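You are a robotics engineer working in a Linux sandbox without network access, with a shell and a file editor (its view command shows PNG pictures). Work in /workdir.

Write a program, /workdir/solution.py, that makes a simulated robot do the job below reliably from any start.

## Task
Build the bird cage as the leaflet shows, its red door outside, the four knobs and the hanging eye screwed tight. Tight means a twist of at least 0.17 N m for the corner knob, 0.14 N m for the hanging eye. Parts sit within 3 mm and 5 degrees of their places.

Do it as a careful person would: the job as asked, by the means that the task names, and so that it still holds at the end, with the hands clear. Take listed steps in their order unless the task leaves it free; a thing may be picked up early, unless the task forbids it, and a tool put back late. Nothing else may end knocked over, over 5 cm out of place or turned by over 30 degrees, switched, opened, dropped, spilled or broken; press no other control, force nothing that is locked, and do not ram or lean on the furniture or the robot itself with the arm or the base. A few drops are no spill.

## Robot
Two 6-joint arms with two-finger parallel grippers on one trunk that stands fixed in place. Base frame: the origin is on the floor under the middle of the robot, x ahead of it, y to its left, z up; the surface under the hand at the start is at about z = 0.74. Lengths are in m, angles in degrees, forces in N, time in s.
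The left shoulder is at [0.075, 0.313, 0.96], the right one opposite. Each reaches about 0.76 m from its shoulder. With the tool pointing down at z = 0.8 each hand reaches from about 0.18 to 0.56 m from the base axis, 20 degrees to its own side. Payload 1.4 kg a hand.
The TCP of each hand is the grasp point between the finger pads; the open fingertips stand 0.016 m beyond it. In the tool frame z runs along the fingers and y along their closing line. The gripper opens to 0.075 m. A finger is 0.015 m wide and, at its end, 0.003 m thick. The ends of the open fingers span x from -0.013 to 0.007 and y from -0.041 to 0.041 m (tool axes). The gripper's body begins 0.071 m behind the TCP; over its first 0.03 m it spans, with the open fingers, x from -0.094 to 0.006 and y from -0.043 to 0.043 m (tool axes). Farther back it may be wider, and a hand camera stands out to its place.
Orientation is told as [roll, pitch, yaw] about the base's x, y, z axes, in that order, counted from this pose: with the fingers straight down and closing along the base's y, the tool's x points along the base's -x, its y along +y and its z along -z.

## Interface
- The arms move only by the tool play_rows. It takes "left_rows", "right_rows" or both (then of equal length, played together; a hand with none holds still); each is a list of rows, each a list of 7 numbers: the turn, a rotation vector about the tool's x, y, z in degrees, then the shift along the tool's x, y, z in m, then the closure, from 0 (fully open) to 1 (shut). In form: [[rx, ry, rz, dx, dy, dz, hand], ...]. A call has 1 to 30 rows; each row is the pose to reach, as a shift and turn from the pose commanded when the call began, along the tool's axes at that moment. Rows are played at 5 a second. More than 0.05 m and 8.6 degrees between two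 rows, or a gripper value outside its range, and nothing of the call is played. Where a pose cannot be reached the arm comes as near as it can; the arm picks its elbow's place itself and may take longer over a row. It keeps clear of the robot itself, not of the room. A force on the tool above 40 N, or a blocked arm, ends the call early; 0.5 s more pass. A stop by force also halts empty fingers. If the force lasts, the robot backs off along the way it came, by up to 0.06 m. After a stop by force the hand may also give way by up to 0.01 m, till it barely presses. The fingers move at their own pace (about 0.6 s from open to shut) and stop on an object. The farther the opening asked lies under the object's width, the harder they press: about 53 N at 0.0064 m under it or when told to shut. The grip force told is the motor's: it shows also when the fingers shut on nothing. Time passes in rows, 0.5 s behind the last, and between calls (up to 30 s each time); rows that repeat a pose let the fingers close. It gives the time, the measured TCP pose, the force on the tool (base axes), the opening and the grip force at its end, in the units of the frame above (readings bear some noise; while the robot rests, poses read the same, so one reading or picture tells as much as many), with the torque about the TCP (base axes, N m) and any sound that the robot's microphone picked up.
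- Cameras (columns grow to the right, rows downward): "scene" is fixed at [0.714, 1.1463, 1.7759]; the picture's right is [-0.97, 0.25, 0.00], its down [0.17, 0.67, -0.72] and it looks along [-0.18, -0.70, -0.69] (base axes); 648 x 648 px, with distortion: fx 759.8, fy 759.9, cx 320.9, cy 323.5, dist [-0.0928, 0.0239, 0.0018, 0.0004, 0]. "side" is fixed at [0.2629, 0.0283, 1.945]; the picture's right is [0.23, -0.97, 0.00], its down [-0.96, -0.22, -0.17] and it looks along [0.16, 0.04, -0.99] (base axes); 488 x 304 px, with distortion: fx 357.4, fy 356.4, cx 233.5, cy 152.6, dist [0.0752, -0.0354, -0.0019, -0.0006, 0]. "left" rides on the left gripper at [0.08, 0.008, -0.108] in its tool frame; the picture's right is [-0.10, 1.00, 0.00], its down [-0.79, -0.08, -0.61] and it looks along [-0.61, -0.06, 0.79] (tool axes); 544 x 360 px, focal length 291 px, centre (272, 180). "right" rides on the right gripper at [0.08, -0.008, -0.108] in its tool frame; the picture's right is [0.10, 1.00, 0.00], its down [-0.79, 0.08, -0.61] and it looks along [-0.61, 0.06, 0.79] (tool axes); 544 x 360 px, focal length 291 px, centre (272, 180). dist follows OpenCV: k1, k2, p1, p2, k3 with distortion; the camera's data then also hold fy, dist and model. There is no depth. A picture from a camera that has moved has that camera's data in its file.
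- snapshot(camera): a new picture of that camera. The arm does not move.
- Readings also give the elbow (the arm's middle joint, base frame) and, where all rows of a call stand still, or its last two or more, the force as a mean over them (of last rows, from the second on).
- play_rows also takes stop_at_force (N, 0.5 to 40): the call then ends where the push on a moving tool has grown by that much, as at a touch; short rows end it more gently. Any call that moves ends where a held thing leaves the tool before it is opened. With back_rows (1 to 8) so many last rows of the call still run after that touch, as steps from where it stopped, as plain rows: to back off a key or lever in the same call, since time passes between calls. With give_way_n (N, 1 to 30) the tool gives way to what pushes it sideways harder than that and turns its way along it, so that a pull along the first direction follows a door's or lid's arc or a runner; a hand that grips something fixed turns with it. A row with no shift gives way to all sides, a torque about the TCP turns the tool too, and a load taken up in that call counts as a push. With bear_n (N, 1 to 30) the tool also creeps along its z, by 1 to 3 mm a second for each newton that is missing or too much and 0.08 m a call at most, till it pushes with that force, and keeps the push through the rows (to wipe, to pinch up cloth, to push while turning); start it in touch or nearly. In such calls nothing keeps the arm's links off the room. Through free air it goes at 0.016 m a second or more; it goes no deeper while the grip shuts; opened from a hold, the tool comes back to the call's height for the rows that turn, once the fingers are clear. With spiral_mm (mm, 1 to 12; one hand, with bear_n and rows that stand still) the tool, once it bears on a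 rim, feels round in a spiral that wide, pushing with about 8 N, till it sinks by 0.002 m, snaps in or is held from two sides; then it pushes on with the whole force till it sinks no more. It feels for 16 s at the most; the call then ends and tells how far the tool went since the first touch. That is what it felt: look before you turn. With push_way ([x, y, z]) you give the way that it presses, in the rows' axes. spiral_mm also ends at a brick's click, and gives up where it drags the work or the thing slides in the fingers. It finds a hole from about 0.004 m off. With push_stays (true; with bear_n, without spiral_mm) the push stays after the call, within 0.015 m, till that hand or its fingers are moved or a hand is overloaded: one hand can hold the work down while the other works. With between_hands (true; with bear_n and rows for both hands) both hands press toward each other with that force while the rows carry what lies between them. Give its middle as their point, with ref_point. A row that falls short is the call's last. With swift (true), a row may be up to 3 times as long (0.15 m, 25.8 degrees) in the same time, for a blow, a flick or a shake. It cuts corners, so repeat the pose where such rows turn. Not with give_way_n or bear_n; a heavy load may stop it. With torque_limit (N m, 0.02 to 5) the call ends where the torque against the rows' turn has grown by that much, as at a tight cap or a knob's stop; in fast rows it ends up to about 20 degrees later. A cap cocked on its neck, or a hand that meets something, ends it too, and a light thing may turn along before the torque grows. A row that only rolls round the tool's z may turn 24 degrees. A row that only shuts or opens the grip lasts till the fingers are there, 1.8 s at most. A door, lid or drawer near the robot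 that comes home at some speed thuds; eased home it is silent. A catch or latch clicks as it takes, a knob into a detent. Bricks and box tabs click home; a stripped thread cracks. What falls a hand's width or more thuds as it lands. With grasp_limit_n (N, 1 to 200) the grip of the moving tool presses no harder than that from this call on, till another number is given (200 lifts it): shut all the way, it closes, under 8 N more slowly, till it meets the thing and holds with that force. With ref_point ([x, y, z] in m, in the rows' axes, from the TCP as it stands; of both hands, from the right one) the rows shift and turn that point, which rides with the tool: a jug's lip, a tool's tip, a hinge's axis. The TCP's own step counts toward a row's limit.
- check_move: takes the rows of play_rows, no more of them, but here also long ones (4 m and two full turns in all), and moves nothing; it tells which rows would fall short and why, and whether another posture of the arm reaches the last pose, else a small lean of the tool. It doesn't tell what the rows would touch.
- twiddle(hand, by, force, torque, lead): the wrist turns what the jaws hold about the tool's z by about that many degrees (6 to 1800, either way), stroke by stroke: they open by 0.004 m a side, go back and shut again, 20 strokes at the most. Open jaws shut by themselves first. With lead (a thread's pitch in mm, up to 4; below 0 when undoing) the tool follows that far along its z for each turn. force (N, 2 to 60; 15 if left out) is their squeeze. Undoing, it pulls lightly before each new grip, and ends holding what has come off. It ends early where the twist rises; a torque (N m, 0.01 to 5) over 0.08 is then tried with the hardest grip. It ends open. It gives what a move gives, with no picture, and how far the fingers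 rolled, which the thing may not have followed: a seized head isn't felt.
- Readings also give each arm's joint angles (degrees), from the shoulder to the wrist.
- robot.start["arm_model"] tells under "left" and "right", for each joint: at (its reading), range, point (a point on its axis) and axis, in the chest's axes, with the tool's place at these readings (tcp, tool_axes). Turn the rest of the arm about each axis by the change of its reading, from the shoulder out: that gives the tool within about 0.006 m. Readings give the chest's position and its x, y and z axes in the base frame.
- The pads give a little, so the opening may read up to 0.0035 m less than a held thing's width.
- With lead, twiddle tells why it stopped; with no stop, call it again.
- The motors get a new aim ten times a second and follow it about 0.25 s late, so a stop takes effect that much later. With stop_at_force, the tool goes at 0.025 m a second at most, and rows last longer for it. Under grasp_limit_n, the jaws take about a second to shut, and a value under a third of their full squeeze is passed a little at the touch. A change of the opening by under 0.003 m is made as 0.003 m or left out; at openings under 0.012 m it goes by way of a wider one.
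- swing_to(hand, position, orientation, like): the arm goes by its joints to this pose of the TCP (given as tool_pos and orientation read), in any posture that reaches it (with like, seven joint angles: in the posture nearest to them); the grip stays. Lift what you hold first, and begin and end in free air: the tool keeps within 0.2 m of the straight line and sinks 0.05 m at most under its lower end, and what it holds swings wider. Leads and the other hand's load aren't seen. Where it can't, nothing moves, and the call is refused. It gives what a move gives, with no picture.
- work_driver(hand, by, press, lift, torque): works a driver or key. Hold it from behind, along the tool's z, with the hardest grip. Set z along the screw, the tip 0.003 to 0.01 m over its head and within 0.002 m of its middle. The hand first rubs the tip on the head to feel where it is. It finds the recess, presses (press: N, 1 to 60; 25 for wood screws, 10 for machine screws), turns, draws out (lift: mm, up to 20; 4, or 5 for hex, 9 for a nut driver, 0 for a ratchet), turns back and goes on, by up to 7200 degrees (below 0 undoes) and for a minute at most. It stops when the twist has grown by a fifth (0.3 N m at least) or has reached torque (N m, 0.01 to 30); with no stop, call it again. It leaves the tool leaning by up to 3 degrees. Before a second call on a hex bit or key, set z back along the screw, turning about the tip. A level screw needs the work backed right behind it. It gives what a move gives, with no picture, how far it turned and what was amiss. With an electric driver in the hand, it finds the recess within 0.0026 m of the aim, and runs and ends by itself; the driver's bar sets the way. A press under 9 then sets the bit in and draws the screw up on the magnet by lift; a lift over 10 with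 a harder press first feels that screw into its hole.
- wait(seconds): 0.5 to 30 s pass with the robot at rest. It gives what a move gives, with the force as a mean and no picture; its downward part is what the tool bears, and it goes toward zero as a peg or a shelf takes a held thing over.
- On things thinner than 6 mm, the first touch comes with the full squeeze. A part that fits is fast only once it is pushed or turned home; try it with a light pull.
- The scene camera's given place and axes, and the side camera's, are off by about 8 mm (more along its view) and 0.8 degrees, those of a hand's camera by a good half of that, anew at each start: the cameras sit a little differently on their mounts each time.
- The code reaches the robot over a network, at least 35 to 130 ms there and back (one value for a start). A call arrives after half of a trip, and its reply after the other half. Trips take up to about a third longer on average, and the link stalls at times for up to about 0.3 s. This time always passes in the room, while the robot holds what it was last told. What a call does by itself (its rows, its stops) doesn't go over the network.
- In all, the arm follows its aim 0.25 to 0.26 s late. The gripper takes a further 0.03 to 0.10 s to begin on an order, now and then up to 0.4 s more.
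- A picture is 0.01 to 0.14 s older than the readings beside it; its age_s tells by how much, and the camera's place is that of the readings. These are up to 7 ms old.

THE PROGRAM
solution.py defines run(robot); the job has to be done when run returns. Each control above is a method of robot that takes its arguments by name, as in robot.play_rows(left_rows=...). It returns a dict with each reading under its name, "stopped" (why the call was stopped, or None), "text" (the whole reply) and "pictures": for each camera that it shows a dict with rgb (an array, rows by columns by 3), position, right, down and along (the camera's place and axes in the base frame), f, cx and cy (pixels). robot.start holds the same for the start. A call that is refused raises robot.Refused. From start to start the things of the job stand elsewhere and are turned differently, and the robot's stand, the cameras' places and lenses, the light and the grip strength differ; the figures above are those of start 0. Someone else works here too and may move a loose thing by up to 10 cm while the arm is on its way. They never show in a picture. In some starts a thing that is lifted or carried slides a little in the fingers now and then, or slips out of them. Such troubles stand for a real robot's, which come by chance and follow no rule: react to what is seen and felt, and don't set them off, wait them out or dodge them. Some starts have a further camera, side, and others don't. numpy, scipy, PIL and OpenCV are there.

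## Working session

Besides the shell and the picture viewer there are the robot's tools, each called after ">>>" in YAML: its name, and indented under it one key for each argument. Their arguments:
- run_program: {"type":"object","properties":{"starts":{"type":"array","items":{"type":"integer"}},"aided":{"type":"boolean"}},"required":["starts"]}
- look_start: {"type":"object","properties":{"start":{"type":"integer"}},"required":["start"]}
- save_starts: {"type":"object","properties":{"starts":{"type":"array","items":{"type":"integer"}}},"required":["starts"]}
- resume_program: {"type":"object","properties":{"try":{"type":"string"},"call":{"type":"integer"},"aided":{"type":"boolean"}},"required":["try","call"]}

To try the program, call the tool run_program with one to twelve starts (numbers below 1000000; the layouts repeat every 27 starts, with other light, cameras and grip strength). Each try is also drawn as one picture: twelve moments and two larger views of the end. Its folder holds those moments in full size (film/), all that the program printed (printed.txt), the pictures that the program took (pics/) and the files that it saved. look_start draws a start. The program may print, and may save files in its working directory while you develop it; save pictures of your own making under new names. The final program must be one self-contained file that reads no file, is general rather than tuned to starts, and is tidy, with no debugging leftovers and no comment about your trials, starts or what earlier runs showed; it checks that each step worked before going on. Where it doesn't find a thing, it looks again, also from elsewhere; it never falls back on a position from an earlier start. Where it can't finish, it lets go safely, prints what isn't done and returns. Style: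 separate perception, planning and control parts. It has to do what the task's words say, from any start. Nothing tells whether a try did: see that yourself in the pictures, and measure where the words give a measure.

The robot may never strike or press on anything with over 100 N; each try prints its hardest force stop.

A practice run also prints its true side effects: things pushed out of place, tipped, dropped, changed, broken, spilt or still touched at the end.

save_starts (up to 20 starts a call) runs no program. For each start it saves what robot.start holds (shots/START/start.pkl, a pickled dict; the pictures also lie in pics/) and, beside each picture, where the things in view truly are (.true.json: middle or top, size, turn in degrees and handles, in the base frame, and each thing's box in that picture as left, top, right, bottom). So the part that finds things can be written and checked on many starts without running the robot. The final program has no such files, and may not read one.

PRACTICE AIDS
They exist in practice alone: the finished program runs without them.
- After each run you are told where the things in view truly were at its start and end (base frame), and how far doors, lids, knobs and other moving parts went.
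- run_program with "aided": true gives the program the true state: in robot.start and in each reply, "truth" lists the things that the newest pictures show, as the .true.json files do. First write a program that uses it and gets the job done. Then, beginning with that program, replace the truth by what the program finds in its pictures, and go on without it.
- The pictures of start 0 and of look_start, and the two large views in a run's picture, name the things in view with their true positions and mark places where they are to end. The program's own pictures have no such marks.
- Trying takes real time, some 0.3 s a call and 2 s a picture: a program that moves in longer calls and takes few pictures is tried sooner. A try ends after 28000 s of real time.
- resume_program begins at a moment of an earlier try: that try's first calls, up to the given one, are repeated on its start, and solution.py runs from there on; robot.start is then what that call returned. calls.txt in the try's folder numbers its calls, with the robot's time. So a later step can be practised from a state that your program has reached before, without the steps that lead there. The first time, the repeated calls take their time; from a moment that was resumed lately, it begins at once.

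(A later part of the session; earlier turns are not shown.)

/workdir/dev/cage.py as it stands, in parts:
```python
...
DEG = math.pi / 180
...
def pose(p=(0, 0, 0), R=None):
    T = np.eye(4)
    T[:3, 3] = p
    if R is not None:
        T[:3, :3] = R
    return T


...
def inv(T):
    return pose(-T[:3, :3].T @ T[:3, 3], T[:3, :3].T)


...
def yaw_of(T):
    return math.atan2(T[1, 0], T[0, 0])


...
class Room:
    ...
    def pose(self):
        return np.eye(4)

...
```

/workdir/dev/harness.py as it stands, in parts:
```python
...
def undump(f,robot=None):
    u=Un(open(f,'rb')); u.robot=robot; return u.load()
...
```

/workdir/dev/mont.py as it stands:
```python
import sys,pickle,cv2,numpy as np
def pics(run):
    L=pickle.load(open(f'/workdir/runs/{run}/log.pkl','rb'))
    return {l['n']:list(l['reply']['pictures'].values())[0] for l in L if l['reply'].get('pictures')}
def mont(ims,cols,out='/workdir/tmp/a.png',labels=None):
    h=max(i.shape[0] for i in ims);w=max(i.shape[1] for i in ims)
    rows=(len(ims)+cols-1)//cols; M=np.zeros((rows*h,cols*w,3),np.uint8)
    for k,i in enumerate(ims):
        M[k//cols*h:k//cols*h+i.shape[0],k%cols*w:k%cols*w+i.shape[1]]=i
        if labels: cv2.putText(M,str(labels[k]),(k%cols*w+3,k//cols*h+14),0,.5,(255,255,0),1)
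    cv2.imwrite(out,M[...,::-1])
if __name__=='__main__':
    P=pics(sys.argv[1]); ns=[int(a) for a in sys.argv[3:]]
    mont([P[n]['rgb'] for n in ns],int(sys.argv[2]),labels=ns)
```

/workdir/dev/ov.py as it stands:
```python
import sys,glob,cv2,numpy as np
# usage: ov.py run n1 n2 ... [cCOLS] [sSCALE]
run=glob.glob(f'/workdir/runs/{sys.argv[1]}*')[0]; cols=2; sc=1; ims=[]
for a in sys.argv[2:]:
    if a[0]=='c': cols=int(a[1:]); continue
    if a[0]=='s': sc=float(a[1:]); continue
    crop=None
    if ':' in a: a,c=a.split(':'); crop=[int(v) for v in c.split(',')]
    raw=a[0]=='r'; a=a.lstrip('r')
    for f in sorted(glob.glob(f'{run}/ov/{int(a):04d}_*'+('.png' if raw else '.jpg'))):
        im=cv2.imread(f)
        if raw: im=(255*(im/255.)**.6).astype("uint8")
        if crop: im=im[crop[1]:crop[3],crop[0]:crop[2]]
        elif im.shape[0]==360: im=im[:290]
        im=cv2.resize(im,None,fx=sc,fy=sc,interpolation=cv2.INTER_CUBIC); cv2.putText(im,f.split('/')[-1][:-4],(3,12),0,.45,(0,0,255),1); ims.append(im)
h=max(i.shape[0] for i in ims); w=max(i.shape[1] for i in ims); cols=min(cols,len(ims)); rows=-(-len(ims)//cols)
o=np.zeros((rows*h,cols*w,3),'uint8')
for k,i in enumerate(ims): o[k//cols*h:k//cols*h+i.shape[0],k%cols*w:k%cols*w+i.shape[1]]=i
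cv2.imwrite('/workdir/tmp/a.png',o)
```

View /workdir/tmp/a.png

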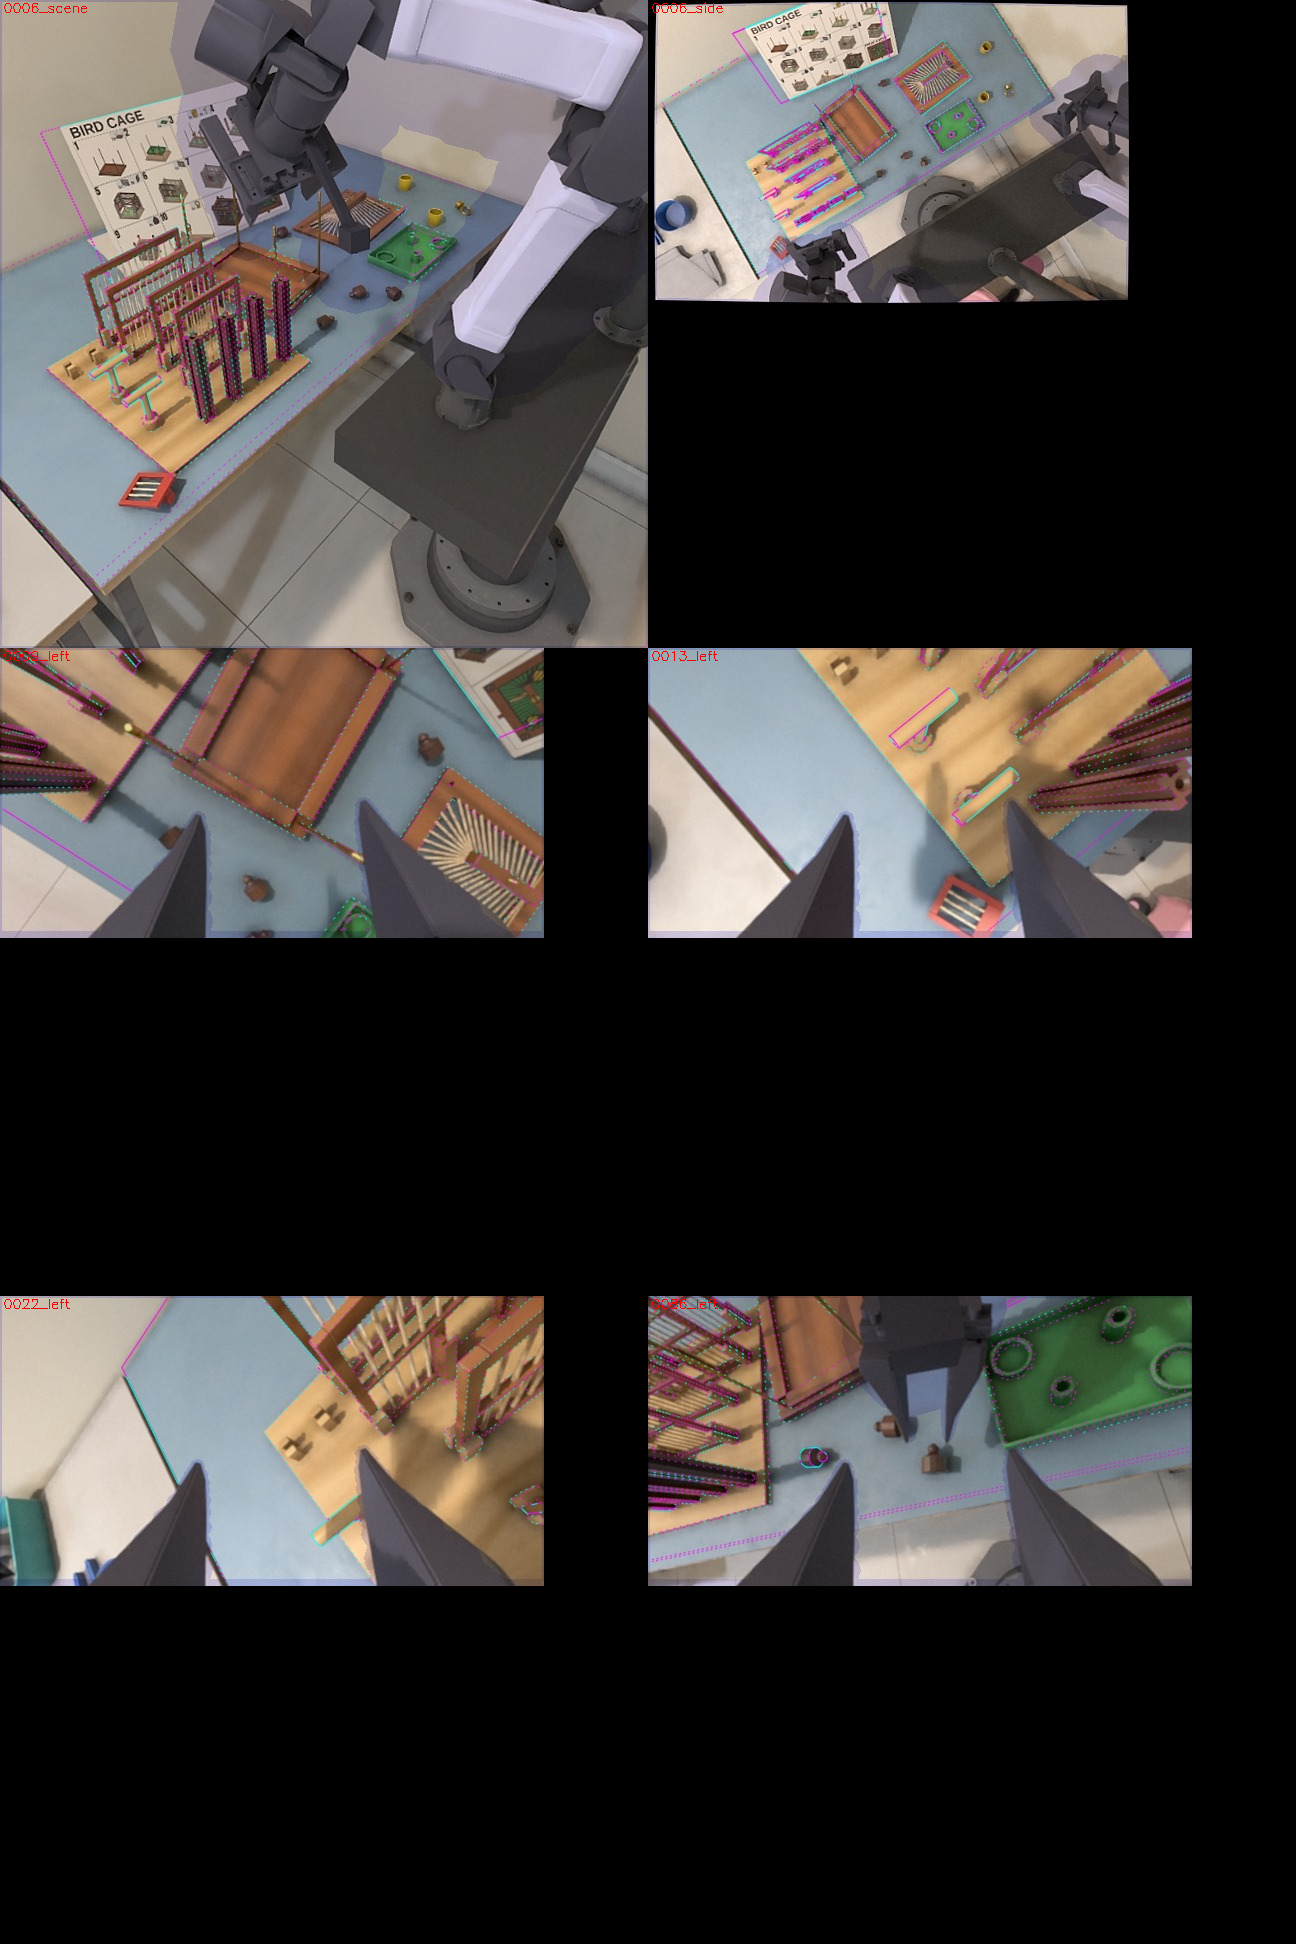

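```bash
cd /workdir/dev; cat ../src/g_find.py; cat > t.py <<'E'
from env import *
for d in sorted(glob.glob('/workdir/runs/03[345]_start*')):
    f=sorted(glob.glob(d+'/ck/[0-9]*.pkl'),key=lambda s:int(s.split('/')[-1][:-4]))
    if not f: continue
    w=undump(f[0]); L=inv(w.things['table'].pose())@w.things['leaflet'].pose()
    print(d[-11:],(w.things['table'].local[:2,3]*1e3).round(1),(L[:2,3]*1e3).round(),round(yaw_of(L)/DEG),end=' | ')
E
python t.py
```

```text
# ---------------------------------------------------------------------------- perception: finding things

def likeness(tones, material):
    """The probability density of tones under a material."""
    x, y = unit(TONES[material, 1:] - GREY)
    scaled = (tones - TONES[material]) @ (np.array([(1, 0, 0), (0, x, -y), (0, y, x)]) / TONE_SPREADS[material])
    return np.exp(-0.5 * (scaled ** 2).sum(-1)) / (15.7 * TONE_SPREADS[material].prod())


class Chart:
    """How much better each material explains each pixel than the things that are known do."""

    def __init__(self, picture, into, things):
        self.picture, self.into = picture, into
        self.placed = [(thing.kind.shape, into @ thing.pose()) for thing in things]
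        shown, self.depth = np.zeros_like(picture.sight, np.uint8), np.full_like(picture.sight, 9)
        if things:
            shown, self.depth = Tracer(picture, self.placed).render()
        tones = tone(picture.smooth)
        v, u = np.mgrid[:picture.height:4, :picture.width:4].reshape(2, -1)
        ahead = (np.abs(self.hits(u, v, TABLE_Z)[:, :2] - (0.6, 0)) < (0.25, 0.45)).all(1)
        bare = (shown[v, u] == TABLE) | ahead & (shown[v, u] == UNKNOWN)
        cast, sample = np.zeros(3), tones[v, u][bare & (picture.sight[v, u] > 50)]
        for _ in range(4):
            weights = likeness(sample - cast, TABLE)
            cast = weights @ (sample - TONES[TABLE]) * (0.4, 0.7, 0.7) / (weights.sum() + 2000)
        like = np.array([likeness(tones - cast, material) for material in range(len(TONES))], np.float32)
        expected = np.max([like[m] * cv2.dilate(np.uint8(shown == m), np.ones((3, 3))) for m in np.unique(shown)], 0)
        self.gain = np.log((like + 0.4) / (expected + 0.4))
        self.gain[:, (shown == PAPER) | (picture.sight < 50)] = 0

    def hits(self, u, v, height):
        """Where the rays of pixels meet a level plane."""
        camera = inv(self.into)
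        rays = self.picture.rays(np.column_stack([u, v])) @ camera[:3, :3].T
        return camera[:3, 3] + rays * ((height - camera[2, 3]) / np.minimum(rays[:, 2], -0.05))[:, None]

    def shows(self, middle, radius):
        """Whether the picture shows some of a ball."""
        points = apply(self.into, middle + CORNERS * radius / 2)
        return self.picture.shows(self.picture.project(points), points[:, 2]).any()

    def score(self, kind, poses, count):
        """How well each of the poses explains the picture's colours."""
        chosen = np.linspace(0, len(kind.points) - 1, count).astype(int)
        poses = self.into @ poses
        turn = poses[:, :3, :3].transpose(0, 2, 1)
        points = kind.points[chosen] @ turn + poses[:, None, :3, 3]
        depth = np.maximum(points[..., 2], 0.03)
        area = np.maximum(-(kind.normals[chosen] @ turn * points).sum(2), 0) / depth ** 3
        u, v = np.rint(self.picture.project(points)).astype(int).transpose(2, 0, 1)
        inside = (u >= 0) & (v >= 0) & (u < self.picture.width) & (v < self.picture.height)
        u, v = u * inside, v * inside
        gain = self.gain[kind.materials[chosen], v, u] * (inside & (depth < self.depth[v, u] + 0.01))
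        pixels = area.sum(1) * kind.area * len(kind.points) / count * self.picture.f ** 2
        return (gain * area).sum(1) / (area.sum(1) + 1e-9) * np.log1p(pixels / 100) / 3

    def support(self, kind, T, rng):
        """The best support that the picture's edges give to a pose near T, weighted by their number, and that pose."""
        if not self.shows(apply(T, kind.middle), kind.radius):
            return 0.0, T
        slip, tip = 2 + 60 * kind.radius, 0.5 if kind.radius > 0.05 else 5
        carry = twice(self.into[:3, :3]) @ lever(-T[:3, :3] @ kind.middle)
        reach = np.clip(2.5 * slip * MM * self.picture.f / np.linalg.norm(apply(self.into @ T, kind.middle)), 5, 30)
        guess, evidence = fit_body(lambda U: Marks(self.picture, self.placed + [(kind.shape, U)], [len(self.placed)]),
                                   self.into @ T, carry @ spread((slip, slip, 2), (tip, tip, 8)) @ carry.T, reach, rng)
        if evidence is None:
            return 0.0, T
        return (evidence.support - SUPPORTED) * math.log1p(evidence.count / 20), inv(self.into) @ nudge(guess, evidence.move)


class Finder:
    """Searches pictures for things that lie at unknown places."""

    def __init__(self, world):
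        self.world, self.rng = world, world.rng

    def charts(self, pictures):
        return [Chart(picture, inv(picture.place if picture.name in HANDS else picture.camera.pose()), self.world.known())
                for picture in pictures]

    def ground(self, points, kind):
        """The height of the table, or of a flat thing on it, under points."""
        height = np.full(points.shape[:-1], TABLE_Z)
        for thing in (self.world.things[name] for name in ("rack", "base")):
            if thing.known and kind.radius < 0.13:
                shape = thing.kind.shape
                over = (np.abs(apply(inv(thing.pose()), points) - shape.centre[0]) < shape.half[0])[..., :2].all(-1)
                height[over] = TABLE_Z + 2 * shape.half[0, 2]
        return height

    def lay(self, kind, rests, places):
        """Poses of a kind at rest, from rows of x, y and yaw."""
        poses = np.tile(np.eye(4), (len(places), 1, 1))
        poses[:, :3, :3], poses[:, :2, 3] = turns(2, places[:, 2]), places[:, :2]
        poses[:, 2, 3] = self.ground(poses[:, :3, 3], kind)
        return poses @ np.array(kind.rests)[rests]

    def guesses(self, kind, chart, count):
        """Rests and places that put a point of the kind on a pixel of that point's colour."""
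        material = np.bincount(kind.materials, (kind.normals[:, 2] > 0.5) + 0.3).argmax()
        odds = np.maximum(chart.gain[material].ravel() - 0.7, 0).astype(float) ** 2 + 1e-9
        v, u = np.divmod(self.rng.choice(len(odds), count, p=odds / odds.sum()), chart.picture.width)
        rests, yaw = self.rng.integers(len(kind.rests), size=count), self.rng.uniform(-math.pi, math.pi, count)
        rest = np.array(kind.rests)[rests]
        spot = kind.points[self.rng.choice(np.flatnonzero(kind.materials == material), count)]
        spot = np.einsum("nij,nj->ni", turns(2, yaw), np.einsum("nij,nj->ni", rest[:, :3, :3], spot) + rest[:, :3, 3])
        return rests, np.column_stack([(chart.hits(u, v, TABLE_Z + spot[:, 2]) - spot)[:, :2], yaw])

    def search(self, kind, charts, allowed, around=None):
        """The likeliest resting poses of a kind with their scores: one at each of several places, or several around one."""
        def score(rests, places, count):
            poses = self.lay(kind, rests, places)
            return sum(chart.score(kind, poses, count) for chart in charts) - 99.0 * ~allowed(places)

        if around is None:
            rests, places = map(np.concatenate, zip(*(self.guesses(kind, chart, 16000 // len(charts)) for chart in charts)))
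        else:
            rests = self.rng.integers(len(kind.rests), size=1500)
            places = np.column_stack([self.rng.normal(around[:2], kind.radius / 5, (1500, 2)), self.rng.uniform(-math.pi, math.pi, 1500)])
        chosen = self.rng.permutation(np.flatnonzero(allowed(places)))[:5000]
        rests, places, found = rests[chosen], places[chosen], []
        scores = score(rests, places, 60)
        while len(found) < 6 and scores.max(initial=-99) > -50:
            best = scores.argmax()
            rest, cloud = rests[best], places[best:best + 1]
            for size in (0.2, 0.12, 0.07, 0.04, 0.025):
                jitter = self.rng.normal(size=(120, 3)) * size * (kind.radius, kind.radius, 1.6)
                cloud = np.vstack([cloud, cloud[self.rng.integers(len(cloud), size=120)] + jitter])
                merits = score(np.full(len(cloud), rest), cloud, 240)
                cloud = cloud[np.argsort(-merits)[:8]]
            T = self.lay(kind, [rest], cloud[:1])[0]
            supports, fitted = zip(*(chart.support(kind, T, self.rng) for chart in charts))
            U = fitted[np.argmax(supports)]
            cloud[0] = (*apply(U, kind.middle)[:2], cloud[0, 2] + gap(U, T)[5])
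            found.append((merits.max() + 4 * sum(supports), self.lay(kind, [rest], cloud[:1])[0]))
            period = 2 * math.pi / len(kind.twins) if kind.rests[rest][2, 2] > 0.99 else 2 * math.pi
            for centre in (places[best], cloud[0]):
                scores[np.linalg.norm(places[:, :2] - centre[:2], axis=1) < min(kind.radius, 0.05) if around is None else
                       (rests == rest) & (np.abs(wrap(places[:, 2] - centre[2], period)) < 35 * DEG)] = -99
        return sorted(found, key=lambda pair: -pair[0])

    def on_table(self, places):
        table = self.world.things["table"]
        if not table.known:
            return (places[:, 0] > 0.2) & (places[:, 0] < 0.95) & (np.abs(places[:, 1]) < 0.8)
        local = apply(inv(table.pose()), places * (1, 1, 0))
        return (np.abs(local) < table.kind.shape.hi)[:, :2].all(1)

    def best(self, thing, charts, near=None, within=0.15, askew=math.pi, looks=None):
        """The best score and pose for a thing on the table, clear of the others of its size."""
        others = [one.middle()[:2] for one in self.world.known() if one is not thing and one.parent is self.world.room
                  and 0.6 < one.kind.radius / thing.kind.radius < 1.6 and one.kind.radius < 0.05]

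        def allowed(places):
            ok = self.on_table(places) & (np.abs(wrap(places[:, 2])) <= askew)
            for middle in others:
                ok &= np.linalg.norm(places[:, :2] - middle, axis=1) > 0.018
            return ok if near is None else ok & (np.linalg.norm(places[:, :2] - near[:2], axis=1) < within)

        kind = looks or thing.kind
        found = self.search(kind, charts, allowed)
        for score, T in found[:2]:
            middle = apply(T, kind.middle)
            showing = [chart for chart in charts if chart.shows(middle, kind.radius)]
            found += self.search(kind, showing, allowed, middle) if showing and score > 0.4 * found[0][0] else []
        for T in filter(lambda T: allowed(T[None, :3, 3] * (1, 1, 0))[0], self.berths(thing)):
            found.append((sum(chart.score(thing.kind, T[None], 240)[0] + 4 * chart.support(thing.kind, T, self.rng)[0] for chart in charts), T))
        return max(found, key=lambda pair: pair[0], default=(-math.inf, None))

    def berths(self, thing):
        """The empty places in the rack and in the cage that a thing may have fallen into."""
        things, kind = self.world.things, thing.name.split()[0]
        rack, target = things["rack"], things["doorway" if kind == "door" else "base"]
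        poses = [rack.pose() @ local for name, local in SLOTS.items() if rack.known and name.split()[0] == kind]
        if kind in SEATS and thing.grasp:
            poses += [target.pose() @ pose(WAYS[kind].thread * EZ) @ seat for seat in SEATS[kind]]
        others = [one.pose()[:3, 3] for one in self.world.all(kind) if one.known]
        return [T for T in poses if all(np.linalg.norm(T[:3, 3] - place) > 0.015 for place in others)]

    def settle(self, thing, T):
        """Notes that a thing has been found at about the pose T."""
        small = thing.kind.radius < 0.05
        thing.reset(self.world.room, T, spread((0, 0, 0.1), 0.05))
        thing.loosen(spread((4, 4, 1.5), (5, 5, 12)) if small else spread((12, 12, 0), (0, 0, 3)), thing.kind.middle)
        thing.known = True

    def find(self, things, pictures, least=1.0, **where):
        """Finds lost things in pictures, the plainest first; gives those that it does not find."""
        lost = list(things)
        for thing in lost:
            thing.known = False
        while lost:
            charts, found = self.charts(pictures), []
            firsts = {thing.kind: thing for thing in reversed(lost)}.values()
            for (score, T), thing in sorted(((self.best(thing, charts, **where), thing) for thing in firsts), key=lambda one: -one[0][0]):
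                if score > least and all(np.linalg.norm(apply(T, thing.kind.middle) - one.middle())
                                         > min(one.kind.radius, thing.kind.radius) for one in found):
                    self.settle(thing, T)
                    log("   score", thing.name, round(score, 1), (thing.middle() * 1000).round(), round(tilt_of(T) / DEG))
                    found.append(thing)
            if not found:
                break
            lost = [thing for thing in lost if thing not in found]
        return lost
033_start28 [  20.7 -261.3] [279.  52.] 116 | 033_start29 [   4.9 -264.4] [112. -72.] -5 | 033_start30 [   5.  -265.2] [119. -38.] -2 | 033_start31 [   4.9 -265.3] [131. -50.] 0 | 033_start32 [   5.  -265.2] [136. -11.] 0 | 033_start33 [   5.  -265.9] [123. -26.] 3 | 033_start34 [   5.1 -264.5] [132. -31.] 1 | 033_start35 [   5.  -266.2] [113.  16.] -6 | 034_start27 [   5.  -265.1] [105. -63.] 0 | 034_start28 [  20.9 -261.3] [105.  56.] -8 | 034_start35 [   5.  -266.2] [113.  16.] -6 | 034_start36 [   4.8 -263.3] [133. -52.] 0 | 034_start37 [   4.5 -264.9] [137. -43.] -1 | 034_start38 [ -15.  -264.6] [ 84. -51.] -5 | 034_start39 [   6.2 -265.6] [121. -38.] -2 | 034_start40 [   5.3 -264.9] [139. -37.] 0 | 034_start41 [   5. -265.] [135. -97.] -2 | 034_start42 [   5.5 -265.4] [81.  7.] -1 | 034_start43 [   5.1 -267.2] [117.  16.] -4 | 034_start44 [   5.4 -264.8] [ 93. -76.] 3 | 035_start27 [   5.1 -265.2] [105. -63.] 0 | 035_start28 [  20.5 -261. ] [102.  27.] -7 | 035_start29 [   4.8 -264.6] [111. -73.] -5 | 035_start30 [   5.2 -265.7] [117. -37.] -2 | 
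```

```bash
cd /workdir/dev; grep -A14 '^#12[0-5] ' ../runs/035_start27/trace.txt | grep -i 'right_\(contact\|tool\|orient\|elbow\|joint\)\|^#' | head -40; grep 'see 1[0-4][0-9] ' ../runs/035_start27/log.txt | grep -o 'see [0-9]* [a-z]*\|cup.:[0-9.]*' | tr '\n' ' '; python ov.py 035_start27 c2 s1 110 116 120 129
```

```text
#120 snapshot {'camera': 'right'}
#121 play_rows {'left_rows': 8}
right_tool_pos: [0.3657, -0.2658, 0.7836]
right_orientation: [-10.2, -51.0, 87.3]
right_contact_force: [1.6, 1.8, -2.8]
#122 play_rows {'right_rows': 8}
right_tool_pos: [0.3548, -0.2875, 0.81]
right_orientation: [-9.6, -53.0, 87.5]
right_contact_force: [0.7, 2.5, -3.2]
#123 play_rows {'right_rows': 8}
right_tool_pos: [0.3387, -0.2838, 0.8319]
right_orientation: [-6.8, -54.3, 91.3]
right_contact_force: [5.0, 16.5, -3.4]
#124 play_rows {'right_rows': 8}
right_tool_pos: [0.3165, -0.2807, 0.854]
right_orientation: [8.9, -55.5, 80.0]
right_contact_force: [3.1, 18.4, -2.9]
#125 play_rows {'right_rows': 8}
right_tool_pos: [0.2877, -0.2747, 0.8679]
right_orientation: [25.0, -54.3, 68.8]
right_contact_force: [0.3, 1.9, 0.1]
see 101 left see 105 left see 108 right see 110 right see 114 right see 116 right cup1:0.76 see 116 right see 120 right cup1:0.41 cup2:0.41 see 129 right see 131 right see 135 right see 137 right see 141 right see 144 left cup2:0.02 cup1:0.75 see 146 left cup2:0.02 
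```

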